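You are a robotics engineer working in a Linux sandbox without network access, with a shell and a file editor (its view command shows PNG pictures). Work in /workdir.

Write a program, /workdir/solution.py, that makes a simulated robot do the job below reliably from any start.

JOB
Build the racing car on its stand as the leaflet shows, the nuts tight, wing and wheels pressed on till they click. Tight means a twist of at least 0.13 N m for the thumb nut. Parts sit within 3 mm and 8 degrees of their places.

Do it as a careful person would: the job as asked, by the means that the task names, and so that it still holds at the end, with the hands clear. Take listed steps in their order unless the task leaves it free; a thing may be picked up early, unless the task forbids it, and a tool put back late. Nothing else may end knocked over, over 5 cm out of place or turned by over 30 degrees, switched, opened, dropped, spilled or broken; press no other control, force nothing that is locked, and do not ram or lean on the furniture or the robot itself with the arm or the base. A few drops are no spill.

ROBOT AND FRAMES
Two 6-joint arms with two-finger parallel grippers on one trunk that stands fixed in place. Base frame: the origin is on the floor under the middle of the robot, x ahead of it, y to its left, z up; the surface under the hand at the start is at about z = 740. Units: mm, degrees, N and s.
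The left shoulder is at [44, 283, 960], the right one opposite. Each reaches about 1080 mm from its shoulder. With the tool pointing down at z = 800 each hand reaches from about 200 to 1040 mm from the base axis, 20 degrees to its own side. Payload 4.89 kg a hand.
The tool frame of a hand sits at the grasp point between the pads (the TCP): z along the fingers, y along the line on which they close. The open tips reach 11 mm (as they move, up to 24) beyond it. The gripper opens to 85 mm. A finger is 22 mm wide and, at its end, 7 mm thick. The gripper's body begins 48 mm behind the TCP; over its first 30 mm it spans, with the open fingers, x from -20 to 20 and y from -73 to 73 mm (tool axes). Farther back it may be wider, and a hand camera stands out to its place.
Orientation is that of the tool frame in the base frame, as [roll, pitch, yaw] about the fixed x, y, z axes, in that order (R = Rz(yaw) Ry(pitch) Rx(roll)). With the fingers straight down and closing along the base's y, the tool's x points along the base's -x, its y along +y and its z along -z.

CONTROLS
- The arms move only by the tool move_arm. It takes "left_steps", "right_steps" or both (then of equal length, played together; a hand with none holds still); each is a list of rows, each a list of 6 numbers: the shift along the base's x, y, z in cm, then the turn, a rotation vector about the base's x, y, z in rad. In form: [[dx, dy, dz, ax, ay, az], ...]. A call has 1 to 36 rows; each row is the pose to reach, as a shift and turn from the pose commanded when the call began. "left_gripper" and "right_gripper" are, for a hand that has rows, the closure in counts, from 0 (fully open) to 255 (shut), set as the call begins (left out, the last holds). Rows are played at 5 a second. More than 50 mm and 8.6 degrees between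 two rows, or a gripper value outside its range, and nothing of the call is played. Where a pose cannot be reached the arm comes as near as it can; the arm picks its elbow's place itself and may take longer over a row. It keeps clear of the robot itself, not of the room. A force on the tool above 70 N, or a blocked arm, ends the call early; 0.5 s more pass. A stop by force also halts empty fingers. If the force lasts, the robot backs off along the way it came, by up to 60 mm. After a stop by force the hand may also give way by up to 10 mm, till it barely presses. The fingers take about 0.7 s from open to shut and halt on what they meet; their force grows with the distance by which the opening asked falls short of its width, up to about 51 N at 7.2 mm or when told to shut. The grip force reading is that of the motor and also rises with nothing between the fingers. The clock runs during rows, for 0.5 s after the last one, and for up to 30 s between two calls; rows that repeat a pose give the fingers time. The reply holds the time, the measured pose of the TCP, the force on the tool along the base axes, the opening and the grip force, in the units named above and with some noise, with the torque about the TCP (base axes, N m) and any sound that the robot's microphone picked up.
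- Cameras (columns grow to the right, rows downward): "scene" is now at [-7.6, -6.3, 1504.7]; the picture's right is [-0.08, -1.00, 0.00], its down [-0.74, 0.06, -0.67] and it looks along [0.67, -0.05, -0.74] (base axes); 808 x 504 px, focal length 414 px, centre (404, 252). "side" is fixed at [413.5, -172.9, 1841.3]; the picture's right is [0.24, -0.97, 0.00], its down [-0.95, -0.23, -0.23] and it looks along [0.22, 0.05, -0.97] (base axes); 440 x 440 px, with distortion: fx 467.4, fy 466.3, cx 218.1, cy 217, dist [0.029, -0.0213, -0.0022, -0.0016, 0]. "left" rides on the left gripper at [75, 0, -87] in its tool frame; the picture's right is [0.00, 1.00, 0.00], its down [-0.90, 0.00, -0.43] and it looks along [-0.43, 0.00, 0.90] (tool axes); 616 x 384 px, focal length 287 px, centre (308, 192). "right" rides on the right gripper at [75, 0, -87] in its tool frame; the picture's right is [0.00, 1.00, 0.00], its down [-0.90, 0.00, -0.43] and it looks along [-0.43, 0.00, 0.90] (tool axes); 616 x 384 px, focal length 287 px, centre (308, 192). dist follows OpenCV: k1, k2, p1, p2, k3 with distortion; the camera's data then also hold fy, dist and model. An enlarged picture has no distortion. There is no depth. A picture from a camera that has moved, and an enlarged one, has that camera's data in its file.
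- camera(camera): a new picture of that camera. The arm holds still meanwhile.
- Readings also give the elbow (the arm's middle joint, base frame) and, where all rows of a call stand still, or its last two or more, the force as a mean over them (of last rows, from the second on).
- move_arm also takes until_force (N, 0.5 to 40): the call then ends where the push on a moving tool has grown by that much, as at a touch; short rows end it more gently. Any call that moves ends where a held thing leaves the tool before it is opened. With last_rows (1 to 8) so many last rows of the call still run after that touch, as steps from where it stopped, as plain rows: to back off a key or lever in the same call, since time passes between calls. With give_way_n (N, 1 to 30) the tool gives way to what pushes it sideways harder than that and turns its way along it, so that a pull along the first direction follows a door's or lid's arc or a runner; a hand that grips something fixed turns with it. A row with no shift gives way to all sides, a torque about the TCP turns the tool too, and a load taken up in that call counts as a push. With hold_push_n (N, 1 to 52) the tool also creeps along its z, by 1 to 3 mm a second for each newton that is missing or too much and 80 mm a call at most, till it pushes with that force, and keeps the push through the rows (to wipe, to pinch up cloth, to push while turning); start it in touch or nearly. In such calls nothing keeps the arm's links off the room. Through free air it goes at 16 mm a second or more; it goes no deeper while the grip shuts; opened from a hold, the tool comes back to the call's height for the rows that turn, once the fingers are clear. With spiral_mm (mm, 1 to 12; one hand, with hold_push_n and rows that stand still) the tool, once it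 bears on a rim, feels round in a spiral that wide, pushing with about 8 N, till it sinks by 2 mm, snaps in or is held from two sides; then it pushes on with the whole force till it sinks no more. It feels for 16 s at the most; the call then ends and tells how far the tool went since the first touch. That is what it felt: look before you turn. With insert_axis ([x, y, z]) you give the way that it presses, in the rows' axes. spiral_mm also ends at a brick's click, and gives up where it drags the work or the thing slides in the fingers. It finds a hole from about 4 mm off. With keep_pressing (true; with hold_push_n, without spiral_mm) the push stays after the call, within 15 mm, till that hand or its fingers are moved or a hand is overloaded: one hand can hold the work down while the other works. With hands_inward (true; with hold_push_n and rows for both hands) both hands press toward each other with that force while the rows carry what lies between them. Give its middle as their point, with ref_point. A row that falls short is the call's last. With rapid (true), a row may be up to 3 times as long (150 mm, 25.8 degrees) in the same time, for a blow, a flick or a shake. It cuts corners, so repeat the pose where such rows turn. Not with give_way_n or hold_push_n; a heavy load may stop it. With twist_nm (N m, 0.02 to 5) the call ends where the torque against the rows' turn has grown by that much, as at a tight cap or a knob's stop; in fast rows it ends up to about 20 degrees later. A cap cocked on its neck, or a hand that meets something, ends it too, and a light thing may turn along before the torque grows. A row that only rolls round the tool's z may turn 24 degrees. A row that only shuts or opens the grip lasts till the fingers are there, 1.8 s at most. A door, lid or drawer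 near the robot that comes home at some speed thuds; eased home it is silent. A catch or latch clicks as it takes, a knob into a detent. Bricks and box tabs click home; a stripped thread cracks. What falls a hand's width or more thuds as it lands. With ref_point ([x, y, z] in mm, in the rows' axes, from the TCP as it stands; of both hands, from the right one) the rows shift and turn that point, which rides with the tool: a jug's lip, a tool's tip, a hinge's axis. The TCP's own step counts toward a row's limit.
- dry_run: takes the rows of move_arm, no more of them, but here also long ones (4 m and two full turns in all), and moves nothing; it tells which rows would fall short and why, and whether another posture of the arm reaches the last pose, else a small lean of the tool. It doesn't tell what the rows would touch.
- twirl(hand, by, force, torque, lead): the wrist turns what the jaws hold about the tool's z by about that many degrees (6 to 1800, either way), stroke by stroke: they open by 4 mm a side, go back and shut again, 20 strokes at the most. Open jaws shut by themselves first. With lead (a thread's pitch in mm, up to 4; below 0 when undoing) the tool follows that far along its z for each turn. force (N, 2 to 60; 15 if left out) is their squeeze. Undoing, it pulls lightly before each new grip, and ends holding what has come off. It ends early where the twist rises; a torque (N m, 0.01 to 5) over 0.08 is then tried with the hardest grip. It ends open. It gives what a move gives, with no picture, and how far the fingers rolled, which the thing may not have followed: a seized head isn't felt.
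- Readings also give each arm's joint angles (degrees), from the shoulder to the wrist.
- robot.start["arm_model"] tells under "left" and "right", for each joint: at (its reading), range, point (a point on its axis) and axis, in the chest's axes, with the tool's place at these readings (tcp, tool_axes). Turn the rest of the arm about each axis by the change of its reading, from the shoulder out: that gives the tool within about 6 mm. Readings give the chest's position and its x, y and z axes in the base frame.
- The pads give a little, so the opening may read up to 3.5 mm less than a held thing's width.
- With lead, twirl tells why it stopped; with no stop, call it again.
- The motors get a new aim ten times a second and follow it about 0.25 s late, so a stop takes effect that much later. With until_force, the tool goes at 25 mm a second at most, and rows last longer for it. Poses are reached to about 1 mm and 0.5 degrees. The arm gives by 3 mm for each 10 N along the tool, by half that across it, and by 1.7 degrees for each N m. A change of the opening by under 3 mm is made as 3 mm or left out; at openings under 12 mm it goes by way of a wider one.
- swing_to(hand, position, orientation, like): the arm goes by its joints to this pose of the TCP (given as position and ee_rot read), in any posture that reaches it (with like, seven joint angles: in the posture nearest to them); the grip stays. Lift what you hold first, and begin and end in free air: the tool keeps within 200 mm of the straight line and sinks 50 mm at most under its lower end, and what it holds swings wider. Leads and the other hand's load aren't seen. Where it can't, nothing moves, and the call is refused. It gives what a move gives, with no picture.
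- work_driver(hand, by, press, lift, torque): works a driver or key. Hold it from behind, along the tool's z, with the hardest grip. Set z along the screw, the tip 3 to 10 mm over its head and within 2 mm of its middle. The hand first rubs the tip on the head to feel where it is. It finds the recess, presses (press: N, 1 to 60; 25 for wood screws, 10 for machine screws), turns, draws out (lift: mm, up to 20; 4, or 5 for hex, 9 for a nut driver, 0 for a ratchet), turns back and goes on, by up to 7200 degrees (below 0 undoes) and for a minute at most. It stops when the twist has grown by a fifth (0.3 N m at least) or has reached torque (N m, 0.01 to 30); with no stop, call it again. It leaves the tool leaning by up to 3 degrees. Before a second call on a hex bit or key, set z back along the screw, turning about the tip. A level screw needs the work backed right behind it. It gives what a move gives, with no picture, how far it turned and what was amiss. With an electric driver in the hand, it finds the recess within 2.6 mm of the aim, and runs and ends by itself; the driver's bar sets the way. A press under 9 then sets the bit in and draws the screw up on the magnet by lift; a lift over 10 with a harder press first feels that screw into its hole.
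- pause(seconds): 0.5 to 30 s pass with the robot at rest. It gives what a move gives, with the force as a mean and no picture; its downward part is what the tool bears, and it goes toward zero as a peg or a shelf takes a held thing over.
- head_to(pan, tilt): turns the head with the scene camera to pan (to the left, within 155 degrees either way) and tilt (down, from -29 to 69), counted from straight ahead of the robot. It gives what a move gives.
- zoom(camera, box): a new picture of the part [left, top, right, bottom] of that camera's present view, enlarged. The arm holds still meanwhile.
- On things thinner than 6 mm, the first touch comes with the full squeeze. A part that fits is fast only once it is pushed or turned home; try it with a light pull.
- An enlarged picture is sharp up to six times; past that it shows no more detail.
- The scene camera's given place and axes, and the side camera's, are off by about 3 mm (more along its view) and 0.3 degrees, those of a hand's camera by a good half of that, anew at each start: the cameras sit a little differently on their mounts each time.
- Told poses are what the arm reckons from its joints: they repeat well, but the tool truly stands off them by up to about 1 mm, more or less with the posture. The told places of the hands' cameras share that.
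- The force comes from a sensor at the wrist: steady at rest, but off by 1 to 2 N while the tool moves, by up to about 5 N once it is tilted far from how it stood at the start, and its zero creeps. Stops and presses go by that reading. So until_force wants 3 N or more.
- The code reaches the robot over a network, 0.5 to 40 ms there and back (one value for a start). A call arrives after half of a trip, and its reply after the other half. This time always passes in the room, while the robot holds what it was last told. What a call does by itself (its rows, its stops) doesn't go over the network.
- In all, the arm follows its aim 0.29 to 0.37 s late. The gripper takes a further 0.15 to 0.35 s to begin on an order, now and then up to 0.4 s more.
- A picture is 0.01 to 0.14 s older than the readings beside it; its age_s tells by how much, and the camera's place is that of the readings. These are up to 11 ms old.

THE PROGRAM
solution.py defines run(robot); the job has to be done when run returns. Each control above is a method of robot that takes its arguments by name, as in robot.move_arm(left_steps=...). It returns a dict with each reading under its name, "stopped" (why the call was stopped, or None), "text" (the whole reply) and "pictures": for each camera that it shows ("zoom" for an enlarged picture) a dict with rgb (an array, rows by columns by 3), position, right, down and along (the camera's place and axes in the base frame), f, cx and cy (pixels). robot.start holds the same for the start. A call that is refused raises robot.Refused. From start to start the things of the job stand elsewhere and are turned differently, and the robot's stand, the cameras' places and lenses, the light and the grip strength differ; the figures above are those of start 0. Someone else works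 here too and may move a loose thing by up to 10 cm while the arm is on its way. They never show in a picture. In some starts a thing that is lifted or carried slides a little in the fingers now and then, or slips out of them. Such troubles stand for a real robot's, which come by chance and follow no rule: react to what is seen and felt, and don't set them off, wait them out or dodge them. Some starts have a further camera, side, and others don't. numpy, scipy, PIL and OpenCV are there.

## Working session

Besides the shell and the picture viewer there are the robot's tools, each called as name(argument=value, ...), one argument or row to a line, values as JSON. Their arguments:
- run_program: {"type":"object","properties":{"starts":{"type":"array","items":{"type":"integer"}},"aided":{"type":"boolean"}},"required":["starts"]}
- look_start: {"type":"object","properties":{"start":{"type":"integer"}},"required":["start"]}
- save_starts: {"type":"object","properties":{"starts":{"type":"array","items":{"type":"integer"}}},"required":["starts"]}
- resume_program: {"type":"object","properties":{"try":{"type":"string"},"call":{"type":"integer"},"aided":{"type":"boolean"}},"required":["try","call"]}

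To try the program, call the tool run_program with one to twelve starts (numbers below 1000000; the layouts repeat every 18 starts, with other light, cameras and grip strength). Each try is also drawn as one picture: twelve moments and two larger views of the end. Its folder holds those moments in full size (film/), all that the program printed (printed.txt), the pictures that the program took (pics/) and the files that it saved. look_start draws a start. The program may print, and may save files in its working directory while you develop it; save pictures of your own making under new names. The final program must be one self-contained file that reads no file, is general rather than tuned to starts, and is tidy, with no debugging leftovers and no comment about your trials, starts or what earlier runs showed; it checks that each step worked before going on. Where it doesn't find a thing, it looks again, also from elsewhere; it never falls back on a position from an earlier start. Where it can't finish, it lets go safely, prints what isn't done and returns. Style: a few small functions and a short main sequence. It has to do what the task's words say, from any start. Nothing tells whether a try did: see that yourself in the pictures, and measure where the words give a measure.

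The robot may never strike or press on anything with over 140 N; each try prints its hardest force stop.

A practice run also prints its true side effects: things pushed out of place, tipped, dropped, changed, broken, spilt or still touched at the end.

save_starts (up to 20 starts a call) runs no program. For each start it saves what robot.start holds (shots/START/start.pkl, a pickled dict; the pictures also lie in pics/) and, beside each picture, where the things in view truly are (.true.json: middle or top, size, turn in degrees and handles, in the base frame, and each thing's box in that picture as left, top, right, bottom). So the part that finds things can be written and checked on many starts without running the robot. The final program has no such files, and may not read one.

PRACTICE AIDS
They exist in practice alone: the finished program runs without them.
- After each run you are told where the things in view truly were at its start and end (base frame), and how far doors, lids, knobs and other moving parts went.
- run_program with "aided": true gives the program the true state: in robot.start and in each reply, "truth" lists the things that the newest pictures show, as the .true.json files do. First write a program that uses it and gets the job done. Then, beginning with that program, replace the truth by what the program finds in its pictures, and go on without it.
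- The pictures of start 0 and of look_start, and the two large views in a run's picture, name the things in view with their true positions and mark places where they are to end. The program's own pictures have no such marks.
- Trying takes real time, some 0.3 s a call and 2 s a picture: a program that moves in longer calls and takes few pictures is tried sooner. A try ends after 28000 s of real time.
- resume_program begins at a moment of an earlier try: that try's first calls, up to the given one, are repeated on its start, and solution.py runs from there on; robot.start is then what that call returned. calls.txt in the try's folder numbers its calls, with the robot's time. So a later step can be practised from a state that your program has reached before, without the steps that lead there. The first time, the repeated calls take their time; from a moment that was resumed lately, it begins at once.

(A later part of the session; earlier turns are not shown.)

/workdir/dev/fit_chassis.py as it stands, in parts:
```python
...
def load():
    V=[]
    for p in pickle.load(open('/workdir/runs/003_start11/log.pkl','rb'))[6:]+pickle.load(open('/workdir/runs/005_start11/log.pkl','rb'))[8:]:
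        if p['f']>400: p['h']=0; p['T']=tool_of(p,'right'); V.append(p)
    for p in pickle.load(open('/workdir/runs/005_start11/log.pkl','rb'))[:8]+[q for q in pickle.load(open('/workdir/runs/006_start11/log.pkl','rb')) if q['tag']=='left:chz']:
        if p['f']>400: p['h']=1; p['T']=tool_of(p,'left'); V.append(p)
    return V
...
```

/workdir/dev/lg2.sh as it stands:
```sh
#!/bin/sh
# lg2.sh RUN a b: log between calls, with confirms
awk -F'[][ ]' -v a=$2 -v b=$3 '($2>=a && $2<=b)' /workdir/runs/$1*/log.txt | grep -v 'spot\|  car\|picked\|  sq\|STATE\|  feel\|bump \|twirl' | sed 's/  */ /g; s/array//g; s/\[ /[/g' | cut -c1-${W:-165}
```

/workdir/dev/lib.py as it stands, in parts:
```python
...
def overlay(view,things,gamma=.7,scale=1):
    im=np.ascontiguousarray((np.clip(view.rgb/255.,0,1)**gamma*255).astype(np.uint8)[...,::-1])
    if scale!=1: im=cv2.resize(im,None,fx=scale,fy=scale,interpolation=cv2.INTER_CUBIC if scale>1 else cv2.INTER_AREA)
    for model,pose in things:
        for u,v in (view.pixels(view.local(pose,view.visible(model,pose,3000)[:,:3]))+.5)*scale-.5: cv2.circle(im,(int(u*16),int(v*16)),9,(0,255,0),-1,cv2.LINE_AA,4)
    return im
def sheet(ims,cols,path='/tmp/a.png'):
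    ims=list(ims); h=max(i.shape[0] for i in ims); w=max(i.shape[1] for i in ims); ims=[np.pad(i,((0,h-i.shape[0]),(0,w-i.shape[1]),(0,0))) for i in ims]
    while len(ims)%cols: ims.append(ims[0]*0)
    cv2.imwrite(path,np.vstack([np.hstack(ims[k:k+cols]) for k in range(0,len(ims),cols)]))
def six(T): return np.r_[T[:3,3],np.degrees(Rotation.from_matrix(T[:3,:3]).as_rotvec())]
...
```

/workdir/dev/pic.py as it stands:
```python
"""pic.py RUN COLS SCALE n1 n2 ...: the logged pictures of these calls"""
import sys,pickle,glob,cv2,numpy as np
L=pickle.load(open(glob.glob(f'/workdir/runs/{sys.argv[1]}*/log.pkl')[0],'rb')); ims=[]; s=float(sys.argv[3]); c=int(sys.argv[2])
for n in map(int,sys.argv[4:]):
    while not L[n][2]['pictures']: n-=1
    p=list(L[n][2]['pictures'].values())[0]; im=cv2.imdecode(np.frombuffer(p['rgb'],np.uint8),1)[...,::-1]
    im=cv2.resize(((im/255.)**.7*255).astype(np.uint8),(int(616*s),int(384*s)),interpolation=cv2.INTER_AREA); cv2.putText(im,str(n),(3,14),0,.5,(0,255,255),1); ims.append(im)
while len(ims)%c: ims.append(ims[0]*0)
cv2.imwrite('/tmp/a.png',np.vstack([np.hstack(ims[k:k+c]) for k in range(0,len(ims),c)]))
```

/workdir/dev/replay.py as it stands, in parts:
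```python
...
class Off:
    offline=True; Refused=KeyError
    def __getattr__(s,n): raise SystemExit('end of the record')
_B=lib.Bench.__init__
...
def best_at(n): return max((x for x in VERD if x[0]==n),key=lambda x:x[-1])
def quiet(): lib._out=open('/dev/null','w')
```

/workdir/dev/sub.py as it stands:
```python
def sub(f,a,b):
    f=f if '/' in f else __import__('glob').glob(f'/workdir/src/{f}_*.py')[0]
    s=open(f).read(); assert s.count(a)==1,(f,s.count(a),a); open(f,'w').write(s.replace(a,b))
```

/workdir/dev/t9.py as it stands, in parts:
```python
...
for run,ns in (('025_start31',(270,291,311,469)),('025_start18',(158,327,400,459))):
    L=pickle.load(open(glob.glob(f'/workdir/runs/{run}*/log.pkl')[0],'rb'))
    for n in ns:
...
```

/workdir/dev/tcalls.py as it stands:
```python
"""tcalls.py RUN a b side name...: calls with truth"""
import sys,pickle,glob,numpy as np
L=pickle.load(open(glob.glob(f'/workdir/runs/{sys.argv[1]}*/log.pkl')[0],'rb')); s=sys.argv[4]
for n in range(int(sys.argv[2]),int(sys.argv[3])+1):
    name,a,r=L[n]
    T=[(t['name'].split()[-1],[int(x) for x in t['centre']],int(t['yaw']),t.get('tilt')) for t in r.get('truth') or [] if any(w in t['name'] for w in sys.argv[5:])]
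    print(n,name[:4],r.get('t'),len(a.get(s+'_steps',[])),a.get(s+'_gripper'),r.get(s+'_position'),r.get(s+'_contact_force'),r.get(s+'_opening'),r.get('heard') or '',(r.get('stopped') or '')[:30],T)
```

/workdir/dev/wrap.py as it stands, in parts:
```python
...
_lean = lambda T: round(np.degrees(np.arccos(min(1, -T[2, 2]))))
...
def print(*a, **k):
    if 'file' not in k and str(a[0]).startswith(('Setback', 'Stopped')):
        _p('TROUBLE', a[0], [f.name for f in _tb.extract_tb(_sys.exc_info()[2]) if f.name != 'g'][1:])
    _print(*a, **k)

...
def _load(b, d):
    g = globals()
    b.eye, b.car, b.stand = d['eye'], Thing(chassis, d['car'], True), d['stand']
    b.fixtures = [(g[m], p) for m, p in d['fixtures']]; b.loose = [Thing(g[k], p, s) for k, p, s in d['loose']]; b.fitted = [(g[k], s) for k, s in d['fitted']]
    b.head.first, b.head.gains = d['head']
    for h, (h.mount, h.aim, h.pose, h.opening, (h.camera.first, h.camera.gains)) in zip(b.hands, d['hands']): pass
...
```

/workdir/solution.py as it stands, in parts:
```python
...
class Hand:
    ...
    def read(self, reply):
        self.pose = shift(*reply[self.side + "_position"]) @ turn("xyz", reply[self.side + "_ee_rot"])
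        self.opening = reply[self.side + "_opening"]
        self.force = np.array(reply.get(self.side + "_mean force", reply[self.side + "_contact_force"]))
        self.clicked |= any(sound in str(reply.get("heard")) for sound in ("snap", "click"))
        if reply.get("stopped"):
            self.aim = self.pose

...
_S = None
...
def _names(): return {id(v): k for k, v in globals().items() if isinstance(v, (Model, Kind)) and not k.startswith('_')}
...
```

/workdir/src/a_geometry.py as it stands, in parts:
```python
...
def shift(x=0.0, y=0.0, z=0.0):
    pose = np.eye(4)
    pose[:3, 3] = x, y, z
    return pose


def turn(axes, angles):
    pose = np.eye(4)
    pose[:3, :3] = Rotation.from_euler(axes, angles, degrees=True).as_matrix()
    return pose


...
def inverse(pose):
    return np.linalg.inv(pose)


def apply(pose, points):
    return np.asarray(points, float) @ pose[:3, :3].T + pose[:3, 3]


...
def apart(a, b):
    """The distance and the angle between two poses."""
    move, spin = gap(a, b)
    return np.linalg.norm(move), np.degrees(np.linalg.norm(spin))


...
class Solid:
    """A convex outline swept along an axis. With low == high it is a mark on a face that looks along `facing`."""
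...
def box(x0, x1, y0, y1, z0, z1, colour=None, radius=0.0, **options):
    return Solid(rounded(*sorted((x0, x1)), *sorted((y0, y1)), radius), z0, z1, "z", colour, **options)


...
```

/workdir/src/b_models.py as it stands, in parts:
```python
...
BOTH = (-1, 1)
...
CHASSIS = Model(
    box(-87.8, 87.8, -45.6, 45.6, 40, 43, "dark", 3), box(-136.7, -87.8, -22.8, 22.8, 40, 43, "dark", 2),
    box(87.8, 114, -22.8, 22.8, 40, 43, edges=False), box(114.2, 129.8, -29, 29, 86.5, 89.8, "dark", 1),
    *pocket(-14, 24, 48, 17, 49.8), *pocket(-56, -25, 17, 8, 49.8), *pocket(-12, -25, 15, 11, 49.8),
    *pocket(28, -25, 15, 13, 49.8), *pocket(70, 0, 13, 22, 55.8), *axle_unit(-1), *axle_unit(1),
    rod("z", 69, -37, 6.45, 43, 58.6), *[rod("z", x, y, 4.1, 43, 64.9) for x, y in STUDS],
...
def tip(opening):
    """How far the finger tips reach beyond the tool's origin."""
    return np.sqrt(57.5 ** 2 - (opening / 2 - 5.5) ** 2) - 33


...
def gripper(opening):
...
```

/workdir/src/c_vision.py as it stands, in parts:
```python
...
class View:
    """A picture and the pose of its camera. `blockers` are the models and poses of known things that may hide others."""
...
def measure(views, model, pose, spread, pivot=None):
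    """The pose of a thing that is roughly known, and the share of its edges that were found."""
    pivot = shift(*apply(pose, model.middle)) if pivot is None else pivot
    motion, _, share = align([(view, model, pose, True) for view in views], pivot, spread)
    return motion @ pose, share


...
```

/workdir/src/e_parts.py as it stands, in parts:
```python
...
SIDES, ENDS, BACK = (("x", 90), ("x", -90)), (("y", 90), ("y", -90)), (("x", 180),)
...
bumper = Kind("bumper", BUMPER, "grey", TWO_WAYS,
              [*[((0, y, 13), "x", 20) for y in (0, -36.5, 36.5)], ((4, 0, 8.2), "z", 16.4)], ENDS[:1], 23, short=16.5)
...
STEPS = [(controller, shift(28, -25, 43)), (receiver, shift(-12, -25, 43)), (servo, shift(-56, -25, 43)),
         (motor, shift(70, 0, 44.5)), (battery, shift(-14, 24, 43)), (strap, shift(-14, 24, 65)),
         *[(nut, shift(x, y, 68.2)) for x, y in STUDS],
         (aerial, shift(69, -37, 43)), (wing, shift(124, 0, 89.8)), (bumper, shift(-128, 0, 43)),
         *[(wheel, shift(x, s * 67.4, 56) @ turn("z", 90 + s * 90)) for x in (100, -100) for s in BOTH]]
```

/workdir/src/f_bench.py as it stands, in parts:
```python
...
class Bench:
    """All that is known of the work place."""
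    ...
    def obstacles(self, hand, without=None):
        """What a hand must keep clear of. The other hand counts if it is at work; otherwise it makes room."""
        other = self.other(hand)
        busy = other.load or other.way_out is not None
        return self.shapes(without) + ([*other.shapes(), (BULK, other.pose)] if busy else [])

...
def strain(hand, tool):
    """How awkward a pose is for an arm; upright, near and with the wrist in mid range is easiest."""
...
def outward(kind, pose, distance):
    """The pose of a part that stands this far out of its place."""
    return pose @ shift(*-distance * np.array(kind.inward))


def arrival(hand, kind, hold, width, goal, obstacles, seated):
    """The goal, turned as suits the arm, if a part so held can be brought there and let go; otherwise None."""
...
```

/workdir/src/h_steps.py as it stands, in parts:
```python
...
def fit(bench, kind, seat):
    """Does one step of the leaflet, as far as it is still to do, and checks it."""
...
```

```bash
cd /workdir/dev && cat > /tmp/e.py <<'EOF'
from lib import *
import lib,pickle,time
rng=np.random.default_rng(1)
N=(3, 1, 0.7, 0.1, 0.1, 0.8)
def old(views,p0):
    pose,share=measure(views,CHASSIS,p0,N)
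    if share<.35:
        pose = measure(views, CHASSIS, p0, (9, 2, 0.7, 0.1, 0.1, 1.5))[0]
        pose, share = measure(views, CHASSIS, pose, (1, 1, 0.7, 0.1, 0.1, 0.5))
    return pose,share
def both(views,p0):
    w=measure(views, CHASSIS, p0, (9, 2, 0.7, 0.1, 0.1, 1.5))[0]
    return max((measure(views,CHASSIS,p,N) for p in (p0,w)),key=lambda m:m[1])
def multi(views,p0):
    return max((measure(views,CHASSIS,p0@shift(x),N) for x in (0,-6,6)),key=lambda m:m[1])
def multi5(views,p0):
    return max((measure(views,CHASSIS,p0@shift(x),(2,1,.7,.1,.1,.8)) for x in (0,-5,5,-10,10)),key=lambda m:m[1])
for n,vs,prior,res in pickle.load(open(f'/tmp/car_{sys.argv[1]}.pkl','rb')):
    views=[View(np.float32(a),f,c,p,[(getattr(lib,m) if isinstance(m,str) else m,q) for m,q in b]) for a,f,c,p,b in vs]
    row=[]
    for dx in (rng.uniform(4,7)*rng.choice([-1,1]),rng.uniform(7,11)*rng.choice([-1,1])):
        p0=res@shift(dx,rng.normal(0,.4))@turn('z',rng.normal(0,.5))
        for f in (old,both,multi,multi5):
            t=time.process_time(); p,s=f(views,p0); row.append(f'{apart(p,res)[0]:4.1f}/{s:.2f}')
        row.append('|')
    print(n,len(views),*row,f'{time.process_time()-t:.1f}s')
EOF
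export OMP_NUM_THREADS=1; PYTHONPATH=.:$PYTHONPATH python3 /tmp/e.py 047_start59 > /tmp/e1.txt & PYTHONPATH=.:$PYTHONPATH python3 /tmp/e.py 047_start60 > /tmp/e2.txt; wait; cat /tmp/e1.txt /tmp/e2.txt
```

```text
205 2  0.0/0.71  0.1/0.71  0.0/0.71  0.0/0.71 |  1.8/0.44  0.1/0.71  0.0/0.71  0.1/0.71 | 0.6s
226 2  0.0/0.67  0.0/0.67  0.0/0.67  0.0/0.67 |  5.1/0.45  0.0/0.67  0.0/0.67  0.0/0.67 | 0.6s
247 2  0.1/0.61  0.1/0.61  0.1/0.61  0.1/0.61 |  1.9/0.37  0.1/0.61  0.1/0.61  0.1/0.61 | 0.6s
268 2  0.0/0.61  0.0/0.61  0.0/0.61  0.1/0.61 |  0.1/0.61  0.1/0.61  0.0/0.61  0.0/0.61 | 0.6s
280 2  0.1/0.70  0.1/0.71  0.1/0.70  0.1/0.70 |  0.1/0.71  0.1/0.71  0.1/0.70  0.1/0.70 | 0.5s
308 2  8.0/0.38  0.1/0.65  0.0/0.65  0.1/0.65 | 11.3/0.37  0.1/0.65  0.1/0.64  0.1/0.65 | 0.6s
348 2  0.0/0.56  0.0/0.56  0.0/0.56  0.0/0.56 |  0.0/0.56  0.0/0.56  0.0/0.56  0.0/0.56 | 0.5s
357 2  0.0/0.55  0.0/0.55  0.0/0.55  0.1/0.55 | 17.1/0.19 13.5/0.28  0.0/0.55  0.0/0.55 | 0.5s
363 2  0.0/0.55  0.0/0.56  0.0/0.56  0.0/0.56 | 17.2/0.21 10.5/0.24  0.0/0.54  0.0/0.56 | 0.5s
391 2  0.0/0.59  0.1/0.60  0.1/0.59  0.1/0.60 |  5.9/0.35  0.1/0.60  0.1/0.60  0.2/0.60 | 0.6s
401 2  0.0/0.60  0.1/0.60  0.1/0.60  0.0/0.60 |  0.1/0.60  0.1/0.60  0.1/0.60  0.0/0.60 | 0.6s
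412 2  7.3/0.55  7.4/0.56  7.4/0.56  7.3/0.56 |  7.4/0.56  7.4/0.56  7.4/0.56  7.5/0.55 | 0.4s
459 2  0.5/0.47  0.4/0.45  0.3/0.47  0.3/0.47 |  4.6/0.32  0.1/0.47  0.3/0.47  0.4/0.47 | 0.5s
471 2  0.1/0.64  0.1/0.64  0.1/0.64  0.1/0.64 |  5.4/0.48  0.1/0.64  0.0/0.64  0.0/0.65 | 0.5s
507 2  0.1/0.56  0.1/0.56  0.1/0.56  0.1/0.56 | 13.9/0.35 13.1/0.34  0.0/0.56  0.1/0.56 | 0.5s
518 2  0.2/0.56  0.7/0.59  0.2/0.56  0.3/0.55 |  4.2/0.40  0.8/0.58  0.3/0.57  0.3/0.57 | 0.5s
564 2  0.1/0.59  0.1/0.59  0.1/0.59  0.1/0.59 | 19.3/0.29 14.0/0.29  0.1/0.59  0.1/0.59 | 0.5s
582 2  0.4/0.57  0.3/0.58  0.4/0.59  0.4/0.58 |  4.4/0.51  4.4/0.51  0.0/0.59  0.1/0.58 | 0.5s
597 2  0.1/0.61  0.1/0.61  0.1/0.61  0.1/0.62 |  3.1/0.41  0.2/0.61  0.0/0.62  0.0/0.62 | 0.5s
615 2  0.3/0.63  0.3/0.63  0.3/0.63  0.3/0.63 | 20.7/0.27 14.1/0.29  0.3/0.63  0.3/0.63 | 0.5s
667 2  0.1/0.52  0.1/0.52  0.1/0.52  0.1/0.51 |  4.2/0.40  0.4/0.52  0.2/0.51  0.2/0.51 | 0.5s
703 2 11.0/0.38 11.0/0.38  0.0/0.61  0.0/0.60 | 11.0/0.38 11.0/0.38  0.0/0.60  0.0/0.60 | 0.5s
715 2  0.2/0.57  0.1/0.57  0.1/0.57  0.2/0.57 |  0.1/0.57  0.1/0.57  0.1/0.57  0.1/0.58 | 0.4s
758 1  0.1/0.54  0.1/0.55  0.1/0.54  0.1/0.54 | 10.7/0.29  7.1/0.32  0.1/0.55  0.1/0.55 | 0.3s
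246 2  0.1/0.66  0.1/0.66  0.1/0.66  0.1/0.66 |  3.9/0.51  0.1/0.66  0.1/0.66  0.1/0.66 | 0.6s
256 2  0.0/0.66  0.0/0.66  0.0/0.66  0.0/0.66 |  2.9/0.48  0.1/0.66  0.0/0.66  0.0/0.66 | 0.5s
267 2  0.1/0.70  0.1/0.71  0.1/0.70  0.1/0.70 |  5.4/0.40  0.1/0.71  0.1/0.70  0.1/0.70 | 0.6s
288 2  0.0/0.65  0.0/0.65  0.0/0.65  0.0/0.65 |  0.0/0.65  0.0/0.65  0.0/0.65  0.0/0.65 | 0.6s
298 2  0.0/0.62  0.0/0.62  0.0/0.62  0.0/0.62 |  0.1/0.62  0.1/0.62  0.0/0.62  0.0/0.62 | 0.6s
352 2  2.6/0.38  0.0/0.62  0.0/0.62  0.0/0.62 |  0.0/0.62  0.0/0.62  0.0/0.62  0.0/0.62 | 0.5s
367 2  4.7/0.38  0.2/0.65  0.1/0.65  0.1/0.65 |  0.2/0.65  0.2/0.65  0.1/0.64  0.1/0.65 | 0.6s
400 2  0.1/0.60  0.1/0.60  0.1/0.60  0.1/0.60 | 12.2/0.28  9.9/0.34  0.0/0.59  0.1/0.60 | 0.5s
417 2  5.4/0.36  0.1/0.59  0.1/0.58  0.1/0.59 |  7.5/0.36  0.1/0.58  0.1/0.59  0.1/0.59 | 0.5s
455 2  4.3/0.40  0.5/0.52  0.2/0.52  0.3/0.52 |  8.3/0.39  8.3/0.39  0.4/0.51  0.9/0.56 | 0.5s
520 2  0.2/0.63  0.2/0.63  0.1/0.63  0.2/0.63 |  0.2/0.63  0.2/0.63  0.2/0.63  0.2/0.63 | 0.6s
570 2 13.9/0.31 12.6/0.33  0.1/0.61  0.1/0.62 | 14.0/0.30 12.7/0.36  0.1/0.60  0.2/0.61 | 0.5s
582 2  0.2/0.60  0.1/0.61  0.1/0.61  0.1/0.61 | 11.6/0.36  0.1/0.61  0.1/0.59  0.2/0.59 | 0.5s
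673 2  0.0/0.58  0.0/0.58  0.0/0.58  0.0/0.58 |  0.1/0.58  0.0/0.58  0.1/0.58  0.1/0.58 | 0.6s
685 2  0.1/0.53  0.1/0.53  0.2/0.53  0.2/0.54 |  0.1/0.54  0.2/0.53  0.2/0.54  0.2/0.54 | 0.5s
721 2  0.1/0.57  0.1/0.57  0.1/0.57  0.1/0.57 |  6.9/0.39 10.8/0.43  0.1/0.57  0.1/0.56 | 0.5s
725 1  0.0/0.55  0.0/0.55  0.0/0.55  0.1/0.55 | 10.7/0.29 10.7/0.29  0.1/0.55  0.1/0.55 | 0.3s
735 1  0.2/0.52  0.2/0.52  0.1/0.53  0.2/0.52 | 11.0/0.29  7.5/0.30  0.0/0.52  0.0/0.53 | 0.3s
```

```bash
cd /workdir/dev && python3 - <<'EOF'
from sub import sub
sub('g','''        pose, share = measure(views, CHASSIS, bench.car.pose, (3, 1, 0.7, 0.1, 0.1, 0.8))
        if share < 0.35:
            pose = measure(views, CHASSIS, bench.car.pose, (9, 2, 0.7, 0.1, 0.1, 1.5))[0]
            pose, share = measure(views, CHASSIS, pose, (1, 1, 0.7, 0.1, 0.1, 0.5))
''','''        # The car slides easily along its stand.
        fits = [measure(views, CHASSIS, bench.car.pose @ shift(x), (2, 1, 0.7, 0.1, 0.1, 0.8)) for x in range(-10, 11, 5)]
        pose, share = max(fits, key=lambda fit: fit[1])
''')
sub('b','''                   box(s * 108, s * 111, t * 31, t * 52, 62, 67.4, edges=False),
''','''                   Solid([(t * y, z) for y, z in ((23.4, 78.8), (28.6, 81.2), (42.6, 51.2), (37.4, 48.8))],
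                         s * 104, s * 111, "x", edges=False),
''')
sub('e','''[*[((0, y, 13), "x", 20) for y in (0, -36.5, 36.5)], ((4, 0, 8.2), "z", 16.4)], ENDS[:1], 23, short=16.5)''',
'''[((0, 0, 13), "x", 20), *[((0, s * 38.5, 15), "x", 20) for s in BOTH], ((4, 0, 8.2), "z", 16.4)],
              ENDS[:1], 23, short=18)''')
EOF
cat > /tmp/t.py <<'EOF'
from replay import *
import lib,pickle
d=pickle.load(open('/tmp/b58.pkl','rb'))
class R: 
    start=pickle.load(open('/workdir/shots/4/start.pkl','rb'))
b=Bench(R); lib._load(b,d); b.car.pose=b.stand; b.fixtures=b.fixtures[:2]; b.fitted=STEPS[:10]; b.loose=[]
seat=STEPS[10][1]
for h in b.hands:
    ob=b.obstacles(h)
    for hold,w,p in bumper.holds:
        g=arrival(h,bumper,hold,w,b.stand@seat,ob,True)
        if g is not None: print(h.side,apply(inverse(b.stand)@outward(bumper,g,18)@hold,(0,0,tip(w))).round(1),lib._lean(g@hold),round(p+strain(h,g@hold)))
EOF
PYTHONPATH=.:$PYTHONPATH python3 /tmp/t.py | sort -k7 -n | head -60
```

```text
left [-128.    37.6   75.5] 60 94
left [-128.    37.6   75.5] 60 94
left [-128.    37.6   75.5] 60 95
left [-128.    37.6   75.5] 60 95
left [-128.    39.8   76.7] 60 100
left [-128.    39.8   76.7] 60 100
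left [-128.    39.8   76.7] 60 99
left [-128.    39.8   76.7] 60 99
left [-128.    42.7   70.3] 45 93
left [-128.    42.7   70.3] 45 93
left [-128.    42.7   70.3] 45 94
left [-128.    42.7   70.3] 45 94
left [-128.    42.8   69.5] 30 73
left [-128.    42.8   69.5] 30 74
left [-128.    42.8   69.5] 30 74
left [-128.    42.8   69.5] 30 75
left [-128.    44.4   70.8] 15 59
left [-128.    44.4   70.8] 15 60
left [-128.    44.4   70.8] 15 60
left [-128.    44.4   70.8] 15 61
left [-128.    45.5   72.5] 0 45
left [-128.    45.5   72.5] 0 46
left [-128.    45.5   72.5] 0 46
left [-128.    45.5   72.5] 0 47
right [-128.    45.5   72.5] 0 48
right [-128.    45.5   72.5] 0 49
right [-128.    45.5   72.5] 0 50
right [-128.    45.5   72.5] 0 51
right [-128.   -37.6   75.5] 60 94
right [-128.   -37.6   75.5] 60 95
right [-128.   -37.6   75.5] 60 95
right [-128.   -37.6   75.5] 60 96
right [-128.   -39.8   76.7] 60 100
right [-128.   -39.8   76.7] 60 100
right [-128.   -39.8   76.7] 60 101
right [-128.   -39.8   76.7] 60 99
right [-128.   -42.7   70.3] 45 94
right [-128.   -42.7   70.3] 45 95
right [-128.   -42.7   70.3] 45 95
right [-128.   -42.7   70.3] 45 96
right [-128.   -42.8   69.5] 30 74
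right [-128.   -42.8   69.5] 30 75
right [-128.   -42.8   69.5] 30 76
right [-128.   -42.8   69.5] 30 77
right [-128.   -44.4   70.8] 15 60
right [-128.   -44.4   70.8] 15 61
right [-128.   -44.4   70.8] 15 62
right [-128.   -44.4   70.8] 15 63
```

```bash
cd /workdir && for f in runs/04[57]*/log.txt runs/025*/log.txt; do awk -v f=$f '/picked/{k=$4" "$5} /  hold/{l=$0; gsub(/[][]/," "); m=0; for(i=5;i<=10;i++){v=$i<0?-$i:$i; if(v>m)m=v}; if(m>1.6) print f, k, l}' $f; done | sed 's/  */ /g' | cut -c1-150 | head -70
```

```text
runs/045_start36/log.txt thumb nut [163 271s] hold 0.71 [-2.22 0. 3.05 -0.05 -1.28 -0. ]
runs/045_start36/log.txt thumb nut [185 309s] hold 0.72 [-2.14 -0.02 2.87 -0.04 -1.51 -0.01]
runs/045_start36/log.txt battery 34.0 [361 568s] hold 0.42 [ 9.17 0.49 -5.81 0.28 11.07 -1.02]
runs/045_start36/log.txt battery 34.0 [371 578s] hold 0.75 [ 1.34 -0.81 2.95 -0.08 7.03 1.13]
runs/045_start43/log.txt controller 25.9 [97 151s] hold 0.60 [ 0.07 0.11 0.36 0.35 -1.68 0.47]
runs/045_start50/log.txt thumb nut [311 611s] hold 0.70 [-2.32 -0.02 3.22 -0.06 -1.2 0.01]
runs/045_start53/log.txt controller 26.0 [99 157s] hold 0.61 [-0.16 0.07 0.18 0.29 -1.75 -0.04]
runs/045_start53/log.txt wing 9.9 [393 975s] hold 0.42 [ 0.36 0.45 0.92 -0.52 1.9 -0.24]
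runs/047_start55/log.txt controller 26.0 [479 757s] hold 0.59 [-0.83 0.1 0.62 0.51 -1.62 0.48]
runs/047_start56/log.txt motor 44.0 [141 242s] hold 0.85 [-0.37 -0.02 1.99 -0.06 3.49 0.09]
runs/047_start56/log.txt controller 26.0 [248 422s] hold 0.60 [-0.09 0.06 0.23 0.33 -1.82 0.38]
runs/047_start56/log.txt thumb nut [399 815s] hold 0.55 [-0.37 -0.16 -2.87 0.24 -2.1 -0.05]
runs/047_start56/log.txt aerial 9.6 [470 1101s] hold 0.70 [-3.69 -0.14 5.33 0.07 5.27 -0.04]
runs/047_start56/log.txt aerial 9.6 [749 1411s] hold 0.69 [-4.53 0.01 5.92 0.11 4.57 -0.13]
runs/025_start18/log.txt thumb nut [151 247s] hold 0.72 [-1.76 -0.05 1.92 0.03 -1.17 -0. ]
runs/025_start31/log.txt controller 25.9 [116 192s] hold 0.54 [-0.12 0.08 -0.02 0.44 -1.64 0.14]
runs/025_start31/log.txt thumb nut [447 944s] hold 0.70 [-1.97 0.01 -0.2 0.01 -0.58 0. ]
```

```bash
cd /workdir/dev && grep -n "aerial" ../runs/047_start56/log.txt | sed 's/  */ /g' | cut -c1-190 | head -50
```

```text
9:[37 48s] spot aerial [[606.0, -258.0, 748.0, 11.0]] 0.2s
13:[40 81s] confirm aerial 0 True 0.55 v1 [ 604.4 -258. 748. 10.6] moved [1.8 0.1] true-est [-0.4 0. 0. ] yaw -117.0 tilt 0
154:[431 1019s] plan aerial seat ('right', 0, 0, array([ 0., 0., 95.]), array([685., -77., 784., 15.])) 0.9s
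155:[434 1025s] last look aerial True 0.62 [0.1 0.7] true-est [-0.3 0.1 0. ] yaw -117.0 tilt 0
157:[438 1033s] TROUBLE Setback: the aerial slipped out of the fingers. ['fit', 'fetch', 'pick', 'draw_back', 'move', 'follow', 'check_load']
159:[448 1050s] confirm aerial 0 False 0.28 v3 [ 603.6 -258.6 759.6 -3.7] moved [0. 0.] true-est [ 10.2 -70.3 -75.6] yaw -25.0 tilt 92
160:[453 1062s] spot aerial [] 0.1s
161:[453 1062s] spot aerial [[635.0, -273.0, 746.0, -18.0]] 0.5s
162:[459 1071s] confirm aerial 92 True 0.61 v2 [ 632.5 -272.3 745.8 -17.9] moved [2.4 0.4] true-est [-0. 0.4 -0.2] yaw -25.0 tilt 92
163:[459 1071s] plan aerial seat ('right', 47, 45, array([-4.2, 0. , 21.3]), array([685., -77., 784., 60.])) 5.6s
164:[462 1085s] last look aerial True 0.53 [0.7 0.1] true-est [ 0.6 0.7 -0.2] yaw -25.0 tilt 92
165:[466 1093s] picked aerial 9.6
256:[728 1361s] TROUBLE Setback: the aerial does not go in. ['fit', 'insert']
258:[731 1368s] TROUBLE Setback: the aerial slipped out of the fingers. ['recover', 'put_down', 'travel', 'follow', 'check_load']
259:[737 1377s] confirm aerial 92 True 0.61 v2 [405.4 -44.9 745.8 9.8] moved [30.9 90.3] true-est [-0.6 0. -0.2] yaw 11.0 tilt 92
260:[737 1377s] plan aerial seat ('left', 47, 45, array([ 4.2, 0. , 21.3]), array([ 685., -77., 784., -119.])) 9.3s
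261:[741 1396s] last look aerial True 0.58 [1. 0.3] true-est [-1. 0.7 -0.2] yaw 11.0 tilt 92
262:[745 1404s] picked aerial 9.6
353:[1012 1676s] TROUBLE Setback: the aerial does not go in. ['fit', 'insert']
356:[1028 1708s] confirm aerial 92 True 0.51 v2 [455.9 -99.4 745.8 -89.4] moved [ 1.1 90. ] true-est [ 0.1 2. -0.2] yaw -89.0 tilt 92
357:[1028 1708s] plan aerial seat ('right', 47, 45, array([-4.2, -0. , 21.3]), array([686., -76., 784., 61.])) 9.3s
358:[1031 1723s] last look aerial True 0.56 [2.9 0.1] true-est [-0.6 -0.7 -0.2] yaw -89.0 tilt 92
359:[1035 1731s] picked aerial 9.6
382:[1102 1807s] SEAT aerial True 3 0.60 [-0.1 0. 1.3 -0.1 0.2 -0. ] true-est [ 0.3 0.3 -0.2] yaw 136.0 tilt 0
```

```bash
cd /workdir/dev && sh lg2.sh 045_start36 345 420; python3 tcalls.py 045_start36 354 372 left battery | cut -c1-200;  python3 pic.py 045_start36 2 1 361 371
```

```text
[349 549s] SEAT motor True 3 0.73 [-0.2 -0.4 0.4 -0.3 0.6 -0.1] true-est [-0.2 -0.4 0.5] yaw -90.0 tilt 0
[349 549s] plan battery seat ('right', 0, 0, ([0., 0., 9.]), ([703., -66., 783., -0.])) 0.8s
[352 554s] last look battery True 0.50 [0.2 0. ] true-est [-7.7 -8.2 0. ] yaw -44.0 tilt 0
[361 568s] hold 0.42 [9.17 0.49 -5.81 0.28 11.07 -1.02]
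[367 576s] left 7.3 [0.14 0.4 0. ]
[371 578s] hold 0.75 [1.34 -0.81 2.95 -0.08 7.03 1.13]
[376 586s] left 2.21 [0.58 -0.22 0. ]
[380 589s] hold 0.72 [0.03 0.01 0. -0.09 -0.01 0.02]
[385 597s] left 1.8 [0.29 -0.54 0. ]
[390 602s] SEAT battery True 3 0.68 [-0.6 -0.2 0.8 -0.2 0.7 0.3] true-est [0.1 -0.7 -0.3] yaw -90.0 tilt 0
[390 602s] plan strap seat ('left', 0, 0, ([0. , 0. , 5.5]), ([703., -66., 805., -0.])) 0.7s
[394 611s] last look strap True 0.78 [0.1 0.3] true-est [-0. -0.4 -0.2] yaw -102.0 tilt 0
[402 624s] hold 0.77 [-0.24 -0.03 0.11 -0.03 -0.39 0.16]
[407 633s] left 0.05 [-0.03 -0.08 0. ]
[412 638s] SEAT strap True 3 0.76 [0.2 0.3 -0.4 0.7 -0.6 -0. ] true-est [-0.6 0.2 -0.6] yaw -90.0 tilt 0
[412 638s] plan thumb nut seat ('right', 0, 0, ([0. , 0. , 3.5]), ([645., -66., 809., 15.])) 0.7s
[416 648s] last look thumb nut False 0.36 [0.2 0.8] true-est [0.2 0.6 -0.4] yaw 144.0 tilt 0
[416 648s] TROUBLE Setback: the thumb nut is no longer where it was. ['fit', 'fetch', 'pick']
354 move 558.5 0 None [399.5, 520.0, 1100.2] [0.0, 0.0, -0.3] 85.1   [('battery', [737, 77, 751], -44, 0), ('strap', [582, 250, 747], -102, 0)]
355 move 560.6 0 None [399.6, 520.0, 1100.2] [-0.2, 0.1, -0.4] 85.1   [('battery', [737, 77, 751], -44, 0), ('strap', [582, 250, 747], -102, 0)]
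356 move 562.1 0 None [399.6, 520.0, 1100.1] [0.0, 0.1, -0.5] 85.1   [('battery', [737, 77, 806], -44, 0), ('strap', [582, 250, 747], -102, 0)]
357 move 565.4 0 None [399.3, 520.0, 1100.2] [0.4, -0.8, -0.2] 85.1   [('battery', [693, -67, 820], -90, 10), ('strap', [582, 250, 747], -102, 0)]
358 move 566.5 0 None [399.4, 520.0, 1100.2] [0.5, -0.7, -0.4] 85.1   [('battery', [693, -67, 816], -90, 14), ('strap', [582, 250, 747], -102, 0)]
359 paus 567.5 0 None [399.4, 520.0, 1100.2] [0.2, -0.7, -0.3] 85.1   [('battery', [693, -67, 816], -90, 14), ('strap', [582, 250, 747], -102, 0)]
360 came None 0 None None None None   [('battery', [693, -67, 816], -90, 14), ('strap', [582, 250, 747], -102, 0)]
361 zoom None 0 None None None None   [('battery', [693, -67, 816], -90, 14), ('strap', [582, 250, 747], -102, 0)]
362 move 569.9 0 None [399.5, 520.1, 1100.2] [0.5, -0.6, -0.4] 85.1   [('battery', [702, -66, 799], -91, 6), ('strap', [582, 250, 747], -102, 0)]
363 move 571.0 0 None [399.6, 520.1, 1100.1] [0.4, -0.4, -0.5] 85.1   [('battery', [702, -66, 799], -91, 6), ('strap', [582, 250, 747], -102, 0)]
364 move 572.0 0 None [399.6, 520.1, 1100.1] [0.4, -0.5, -0.5] 85.1   [('battery', [703, -66, 804], -91, 7), ('strap', [582, 250, 747], -102, 0)]
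365 move 573.1 0 None [399.5, 520.2, 1100.1] [0.3, -0.4, -0.3] 85.1   [('battery', [703, -66, 803], -91, 7), ('strap', [582, 250, 747], -102, 0)]
366 move 574.2 0 None [399.5, 520.2, 1100.1] [0.3, -0.7, -0.6] 85.1   [('battery', [703, -67, 802], -91, 7), ('strap', [582, 250, 747], -102, 0)]
367 move 576.2 0 None [399.6, 520.1, 1100.1] [0.3, -0.4, -0.5] 85.1  stopped in row 7 (right hand): [('battery', [703, -66, 799], -91, 6), ('strap', [582, 250, 747], -102, 0)]
368 move 577.5 0 None [399.6, 520.0, 1100.1] [0.1, -0.9, -0.7] 85.1   [('battery', [703, -66, 807], -91, 6), ('strap', [582, 250, 747], -102, 0)]
369 paus 578.5 0 None [399.6, 520.0, 1100.1] [0.0, -0.6, -0.3] 85.1   [('battery', [703, -66, 807], -91, 6), ('strap', [582, 250, 747], -102, 0)]
370 came None 0 None None None None   [('battery', [703, -66, 807], -91, 6), ('strap', [582, 250, 747], -102, 0)]
371 zoom None 0 None None None None   [('battery', [703, -66, 807], -91, 6), ('strap', [582, 250, 747], -102, 0)]
372 move 580.3 0 None [399.6, 520.0, 1100.1] [0.1, -0.4, -0.5] 85.1   [('battery', [703, -67, 803], -90, 0), ('strap', [582, 250, 747], -102, 0)]
```

View /tmp/a.png

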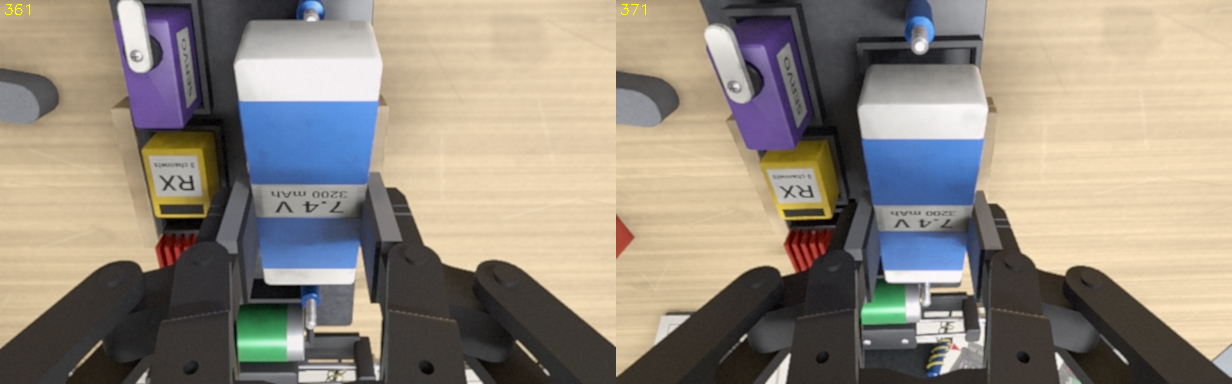

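```bash
cd /workdir && ls runs/047_start54 runs/045_start50; cat dev/lib.py | head -30; which git
```

```text
runs/045_start50:
calls.txt
film
film.png
log.pkl
log.txt
pics
printed.txt
solution.py
states.pkl

runs/047_start54:
calls.txt
film
film.png
log.pkl
log.txt
pics
printed.txt
solution.py
states.pkl
"""loads src files (letters) into this namespace + helpers for logged pictures"""
import glob as _g, os as _o, pickle, sys, time
for _f in sorted(_g.glob('/workdir/src/?_*.py')): exec(compile(open(_f).read(),_f,'exec'))
np.set_printoptions(suppress=True,linewidth=170,precision=2)
def log(s): return pickle.load(open([f for r in ('009','010','011') for f in _g.glob(f'/workdir/runs/{r}_start{s}/log.pkl')][-1],'rb'))
def overlay(view,things,gamma=.7,scale=1):
    im=np.ascontiguousarray((np.clip(view.rgb/255.,0,1)**gamma*255).astype(np.uint8)[...,::-1])
    if scale!=1: im=cv2.resize(im,None,fx=scale,fy=scale,interpolation=cv2.INTER_CUBIC if scale>1 else cv2.INTER_AREA)
    for model,pose in things:
        for u,v in (view.pixels(view.local(pose,view.visible(model,pose,3000)[:,:3]))+.5)*scale-.5: cv2.circle(im,(int(u*16),int(v*16)),9,(0,255,0),-1,cv2.LINE_AA,4)
    return im
def sheet(ims,cols,path='/tmp/a.png'):
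    ims=list(ims); h=max(i.shape[0] for i in ims); w=max(i.shape[1] for i in ims); ims=[np.pad(i,((0,h-i.shape[0]),(0,w-i.shape[1]),(0,0))) for i in ims]
    while len(ims)%cols: ims.append(ims[0]*0)
    cv2.imwrite(path,np.vstack([np.hstack(ims[k:k+cols]) for k in range(0,len(ims),cols)]))
def six(T): return np.r_[T[:3,3],np.degrees(Rotation.from_matrix(T[:3,:3]).as_rotvec())]
def xyzh(T): return np.r_[T[:3,3],heading(T)]
PAL=dict(wood=(90,130,160),yellow=(0,255,255),orange=(0,128,255),red=(0,0,255),pink=(200,100,255),purple=(200,0,140),blue=(255,60,0),green=(0,200,0),white=(255,255,255),grey=(130,130,130),dark=(0,0,0))
def classes(view):
    im=np.zeros((*view.rgb.shape[:2],3),np.uint8); im[:]=(200,200,0)
    for k,c in PAL.items(): im[coloured(view.rgb,k)]=c
    return im
TR={'finned controller':(CONTROLLER,'red',180,90,0),'small receiver':(RECEIVER,'yellow',360,90,0),'steering servo':(SERVO,'purple',360,90,3),'car motor':(MOTOR,'green',180,90,0),'car battery':(BATTERY,'blue',180,90,0),'battery strap':(STRAP,'orange',180,90,0),'thumb nut':(NUT,'yellow',10,0,0),'aerial tube':(AERIAL,'pink',10,0,0),'rear wing':(WING,'white',360,90,-6),'front bumper':(BUMPER,'grey',180,90,0),'racing wheel':(WHEEL,'dark',360,180,0)}
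def truths(L):
    T=[]
    for p in L:
        for t in p['truth'] or []:
            if t['name'] in TR and not any(n==t['name'] and np.linalg.norm(P[:2,3]-t['centre'][:2])<15 for n,P in T):
                _,_,_,dy,dx=TR[t['name']]; z={'racing wheel':776,'aerial tube':748}.get(t['name'],740)
                T.append((t['name'],shift(*t['centre'][:2],z)@turn('z',t['yaw']+dy)@shift(dx)))which: no git in (/usr/local/sbin:/usr/local/bin:/usr/sbin:/usr/bin:/sbin:/bin)
```

```bash
cd /workdir/dev && cat > own.py <<'EOF'
"""replays a run with its own solution.py: m=load(run); hook things; replay(m,run,n,state)"""
import types,glob,sys
class Off:
    offline=True; Refused=KeyError
    def __getattr__(s,n): raise SystemExit('end of the record')
def load(run):
    m=types.ModuleType('own_'+run); sys.modules[m.__name__]=m; f=glob.glob(f'/workdir/runs/{run}*/solution.py')[0]
    exec(compile(open(f).read(),f,'exec'),vars(m)); m._out=open('/dev/null','w')
    B=m.Bench.__init__
    def init(s,r): B(s,r); m.BENCH=s
    m.Bench.__init__=init
    return m
def replay(m,run,n=10**6,state=None):
    m.STATE=state and (run,state); m.REPLAY=(glob.glob(f'/workdir/runs/{run}*/log.pkl')[0],n); m.run(Off()); return m.BENCH
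EOF
cat > t_hold.py <<'EOF'
"""collects the inputs of sight_load"""
from own import *
import pickle,numpy as np,cv2
run=sys.argv[1]; m=load(run); out=[]; names=m._names(); f=m.sight_load
def g(hand,views):
    prior=hand.hold; r=f(hand,views)
    if getattr(g,'last',None) is not hand.load or np.abs(prior-g.hold).max()>1e-6:
        out.append((run,len(m._S.log)-1,names[id(hand.load.kind)],[(np.float16(v.rgb),v.focal,v.centre,v.pose) for v in views],hand.pose,hand.width,hand.opening,prior,hand.hold))
    g.last,g.hold=hand.load,hand.hold
    return r
m.sight_load=g
replay(m,run,int(sys.argv[2]))
pickle.dump(out,open(f'/tmp/hold_{run}.pkl','wb')); print(run,len(out))
EOF
export OMP_NUM_THREADS=1; (python3 t_hold.py 047_start56 1110; python3 t_hold.py 047_start54 2000 ) 2>&1 | grep -v Setback | tail -4 & (python3 t_hold.py 045_start36 420; python3 t_hold.py 045_start50 2000; python3 t_hold.py 047_start55 2000) 2>&1 | grep -v Setback | tail -6; wait; ls -la /tmp/hold_*
```

```text
047_start56 17
The car is built.
047_start54 20
045_start36 12
The car is built.
045_start50 16
The car is built.
047_start55 22
-rw-r--r-- 1 agent agent 26977422 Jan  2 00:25 /tmp/hold_045_start36.pkl
-rw-r--r-- 1 agent agent 44013860 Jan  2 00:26 /tmp/hold_045_start50.pkl
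-rw-r--r-- 1 agent agent 51113555 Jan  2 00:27 /tmp/hold_047_start54.pkl
-rw-r--r-- 1 agent agent 53953639 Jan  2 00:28 /tmp/hold_047_start55.pkl
-rw-r--r-- 1 agent agent 41175290 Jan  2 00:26 /tmp/hold_047_start56.pkl
```

```bash
cd /workdir/dev && cat > /tmp/e.py <<'EOF'
from lib import *
import lib,pickle,glob
for f in sorted(glob.glob('/tmp/hold_*.pkl')):
  for run,n,k,vs,tool,w,op,prior,post in pickle.load(open(f,'rb')):
    kind=getattr(lib,k); model=kind.model; known=tool@inverse(prior); pivot=tool@shift(z=tip(w)-5)
    views=[View(np.float32(a),f,c,p,[(gripper(round(op)),tool),(model,known)]) for a,f,c,p in vs]
    d=lambda p: six(inverse(pivot)@p@inverse(known)@pivot)[[0,2,4]].round(1)
    pose,share=measure(views,model,known,(1,.4,.3,.3,1,.3),pivot)
    slid,better=measure(views,model,known,(4,.5,4,.5,6,.5),pivot)
    down,b2=measure(views,model,known,(1,.5,4,.5,6,.5),pivot)
    if better>share+.012 or b2>share+.012: print(run[4:],n,k,len(views),d(pose),f'{share:.2f} | {better-share:+.3f}',d(slid),f'| {b2-share:+.3f}',d(down))
EOF
OMP_NUM_THREADS=1 PYTHONPATH=.:$PYTHONPATH python3 /tmp/e.py
```

```text
start36 141 motor 1 [-0.   0.2  1.1] 0.70 | +0.016 [-0.3  0.6  1.1] | +0.016 [-0.3  0.5  1.2]
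start36 163 nut 1 [-0.1  0.1 -0.2] 0.61 | +0.089 [-1.3  1.7 -1.5] | +0.064 [-0.8  1.  -1.2]
start36 185 nut 1 [-0.2  0.1 -0.3] 0.62 | +0.080 [-1.3  1.7 -1.9] | +0.053 [-0.7  0.9 -1.5]
start36 207 motor 1 [0.  0.2 0.6] 0.74 | +0.012 [-0.2  0.5  0.6] | +0.012 [-0.2  0.4  0.6]
start36 318 servo 2 [ 0.3 -0.2  0.3] 0.41 | +0.028 [-0.9  1.  -0.5] | +0.029 [-0.7  0.8 -0.5]
start36 361 battery 2 [ 2.2 -0.3 -1.1] 0.20 | +0.230 [ 9.1 -5.7 11. ] | +0.130 [-2.4 -3.1 10.4]
start50 119 receiver 2 [1.2 0.4 1.4] 0.54 | +0.026 [-0.1  2.   0.4] | +0.024 [0.  1.9 0.4]
start50 199 servo 2 [-0.4  0.4 -0.1] 0.50 | +0.040 [-0.8  0.9 -0.2] | +0.035 [-0.8  0.9 -0.1]
start50 217 motor 2 [-0.2  1.5 -0. ] 0.55 | +0.084 [-0.8  2.1  0.7] | +0.085 [-0.6  2.1 -0.5]
start50 282 nut 2 [-0.3 -0.  -0.9] 0.48 | +0.034 [-0.8  0.4 -2. ] | +0.026 [-0.3 -0.2 -1.5]
start50 311 nut 1 [-0.1  0.1 -0.2] 0.64 | +0.071 [-1.8  2.5 -1.7] | +0.038 [-0.7  1.  -1. ]
start50 332 nut 2 [-0.1 -0.1 -0.9] 0.41 | +0.034 [ 0.7 -1.2 -1.2] | +0.035 [ 0.6 -1.  -1.3]
start50 442 bumper 2 [-0.8  0.1  0.2] 0.61 | +0.013 [-1.5  1.  -0.3] | +0.008 [-1.   0.4  0.1]
start54 163 nut 1 [-0.1  0.1 -0.2] 0.72 | +0.032 [-0.9  1.2 -1. ] | +0.029 [-0.6  0.7 -0.8]
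start54 185 nut 1 [-0.2  0.  -0.3] 0.74 | +0.030 [-0.9  1.  -1.3] | +0.024 [-0.5  0.6 -1. ]
start54 264 servo 2 [0.1 0.  0.2] 0.45 | +0.057 [-0.5  0.7 -0.1] | +0.052 [-0.4  0.7 -0.1]
start54 349 nut 2 [-0.2 -0.  -0.6] 0.37 | +0.046 [-0.8  0.7 -2.6] | +0.030 [-0.5  0.3 -2.3]
start54 378 nut 2 [-0.1 -0.  -0.8] 0.42 | +0.073 [ 0.3 -0.7 -1.2] | +0.072 [ 0.3 -0.6 -1.3]
start55 97 chassis 1 [ 0.5 -0.8  0. ] 0.65 | +0.061 [ 0.5 -1.2  0. ] | +0.060 [ 0.5 -1.2  0. ]
start55 147 strap 1 [-0.2  0.3  0.2] 0.65 | +0.048 [-0.6  1.3 -0.3] | +0.046 [-0.6  1.3 -0.3]
start55 169 controller 1 [-0.1  0.1 -0.5] 0.61 | +0.025 [-0.4  0.6 -2. ] | +0.025 [-0.4  0.5 -1.9]
start55 195 receiver 1 [-0.4  0.2  0.2] 0.57 | +0.055 [-1.3  1.5  0.2] | +0.046 [-1.   1.2  0.5]
start55 436 nut 1 [-0.3  0.  -0.1] 0.72 | +0.034 [-0.8  0.7 -0.6] | +0.013 [-0.5  0.3 -0.4]
start55 523 servo 2 [-0.7  0.3 -0.3] 0.52 | +0.040 [-1.1  0.8 -0.3] | +0.037 [-1.   0.7 -0.3]
start55 607 nut 2 [-0.4  0.  -0.8] 0.48 | +0.038 [-0.9  0.7 -1.8] | +0.055 [-0.4 -0.  -1.2]
start55 635 nut 2 [-0.   0.  -0.7] 0.42 | +0.033 [-0.7  0.7 -2.1] | +0.023 [-0.4  0.4 -1.8]
start55 684 wing 2 [-0.8  1.   0.1] 0.57 | +0.010 [-0.8  1.2 -0. ] | +0.012 [-0.8  1.2 -0.1]
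start55 729 bumper 2 [-0.7  0.2  0.5] 0.65 | +0.037 [-1.6  1.4 -0.1] | +0.033 [-1.3  1.   0.1]
start55 758 wheel 2 [-1.5  0.5 -1. ] 0.35 | +0.024 [-2.   1.3 -1. ] | +0.025 [-1.9  1.2 -1.1]
start55 852 wheel 2 [-1.1  0.4 -1. ] 0.35 | +0.020 [-1.5  1.  -0.5] | +0.019 [-1.4  0.9 -0.7]
start56 141 motor 1 [0.6 0.7 0.2] 0.66 | +0.181 [-0.3  2.   3.2] | +0.180 [-0.3  1.9  2.7]
start56 185 bumper 1 [-0.1  0.  -0.4] 0.67 | +0.017 [-0.6  0.9 -1.2] | +0.018 [-0.4  0.6 -1. ]
start56 288 servo 2 [ 0.6  0.1 -0.4] 0.48 | +0.042 [ 0.1  1.  -0.2] | +0.047 [ 0.1  1.  -0.2]
start56 374 nut 2 [-0.1  0.  -0.8] 0.55 | +0.027 [-0.4  0.4 -1.8] | +0.024 [-0.3  0.3 -1.7]
start56 399 nut 2 [-1.9 -0.3 -0.5] 0.44 | +0.097 [-0.4 -2.9 -2. ] | +0.094 [-0.3 -3.  -1.9]
start56 470 aerial 2 [ 0.4  0.2 -0.3] 0.54 | +0.156 [-3.5  5.1  4.9] | +0.118 [-1.6  3.1  2.1]
start56 749 aerial 2 [-0.1  0.2 -0.2] 0.48 | +0.203 [-4.3  5.7  4.4] | +0.128 [-2.3  3.3  2.9]
```

```bash
cd /workdir/dev && cat > /tmp/e.py <<'EOF'
from lib import *
import lib,pickle,glob
ims=[]
for run,n,k,vs,tool,w,op,prior,post in pickle.load(open('/tmp/hold_047_start56.pkl','rb')):
    if n in (470,399):
        kind=getattr(lib,k); model=kind.model; known=tool@inverse(prior); pivot=tool@shift(z=tip(w)-5)
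        views=[View(np.float32(a),f,c,p,[(gripper(round(op)),tool),(model,known)]) for a,f,c,p in vs]
        ims+=[overlay(views[1],[(model,p)],scale=1.3) for p in (known,tool@inverse(post))]
sheet(ims,2)
EOF
OMP_NUM_THREADS=1 PYTHONPATH=.:$PYTHONPATH python3 /tmp/e.py
```

```text
(no output)
```

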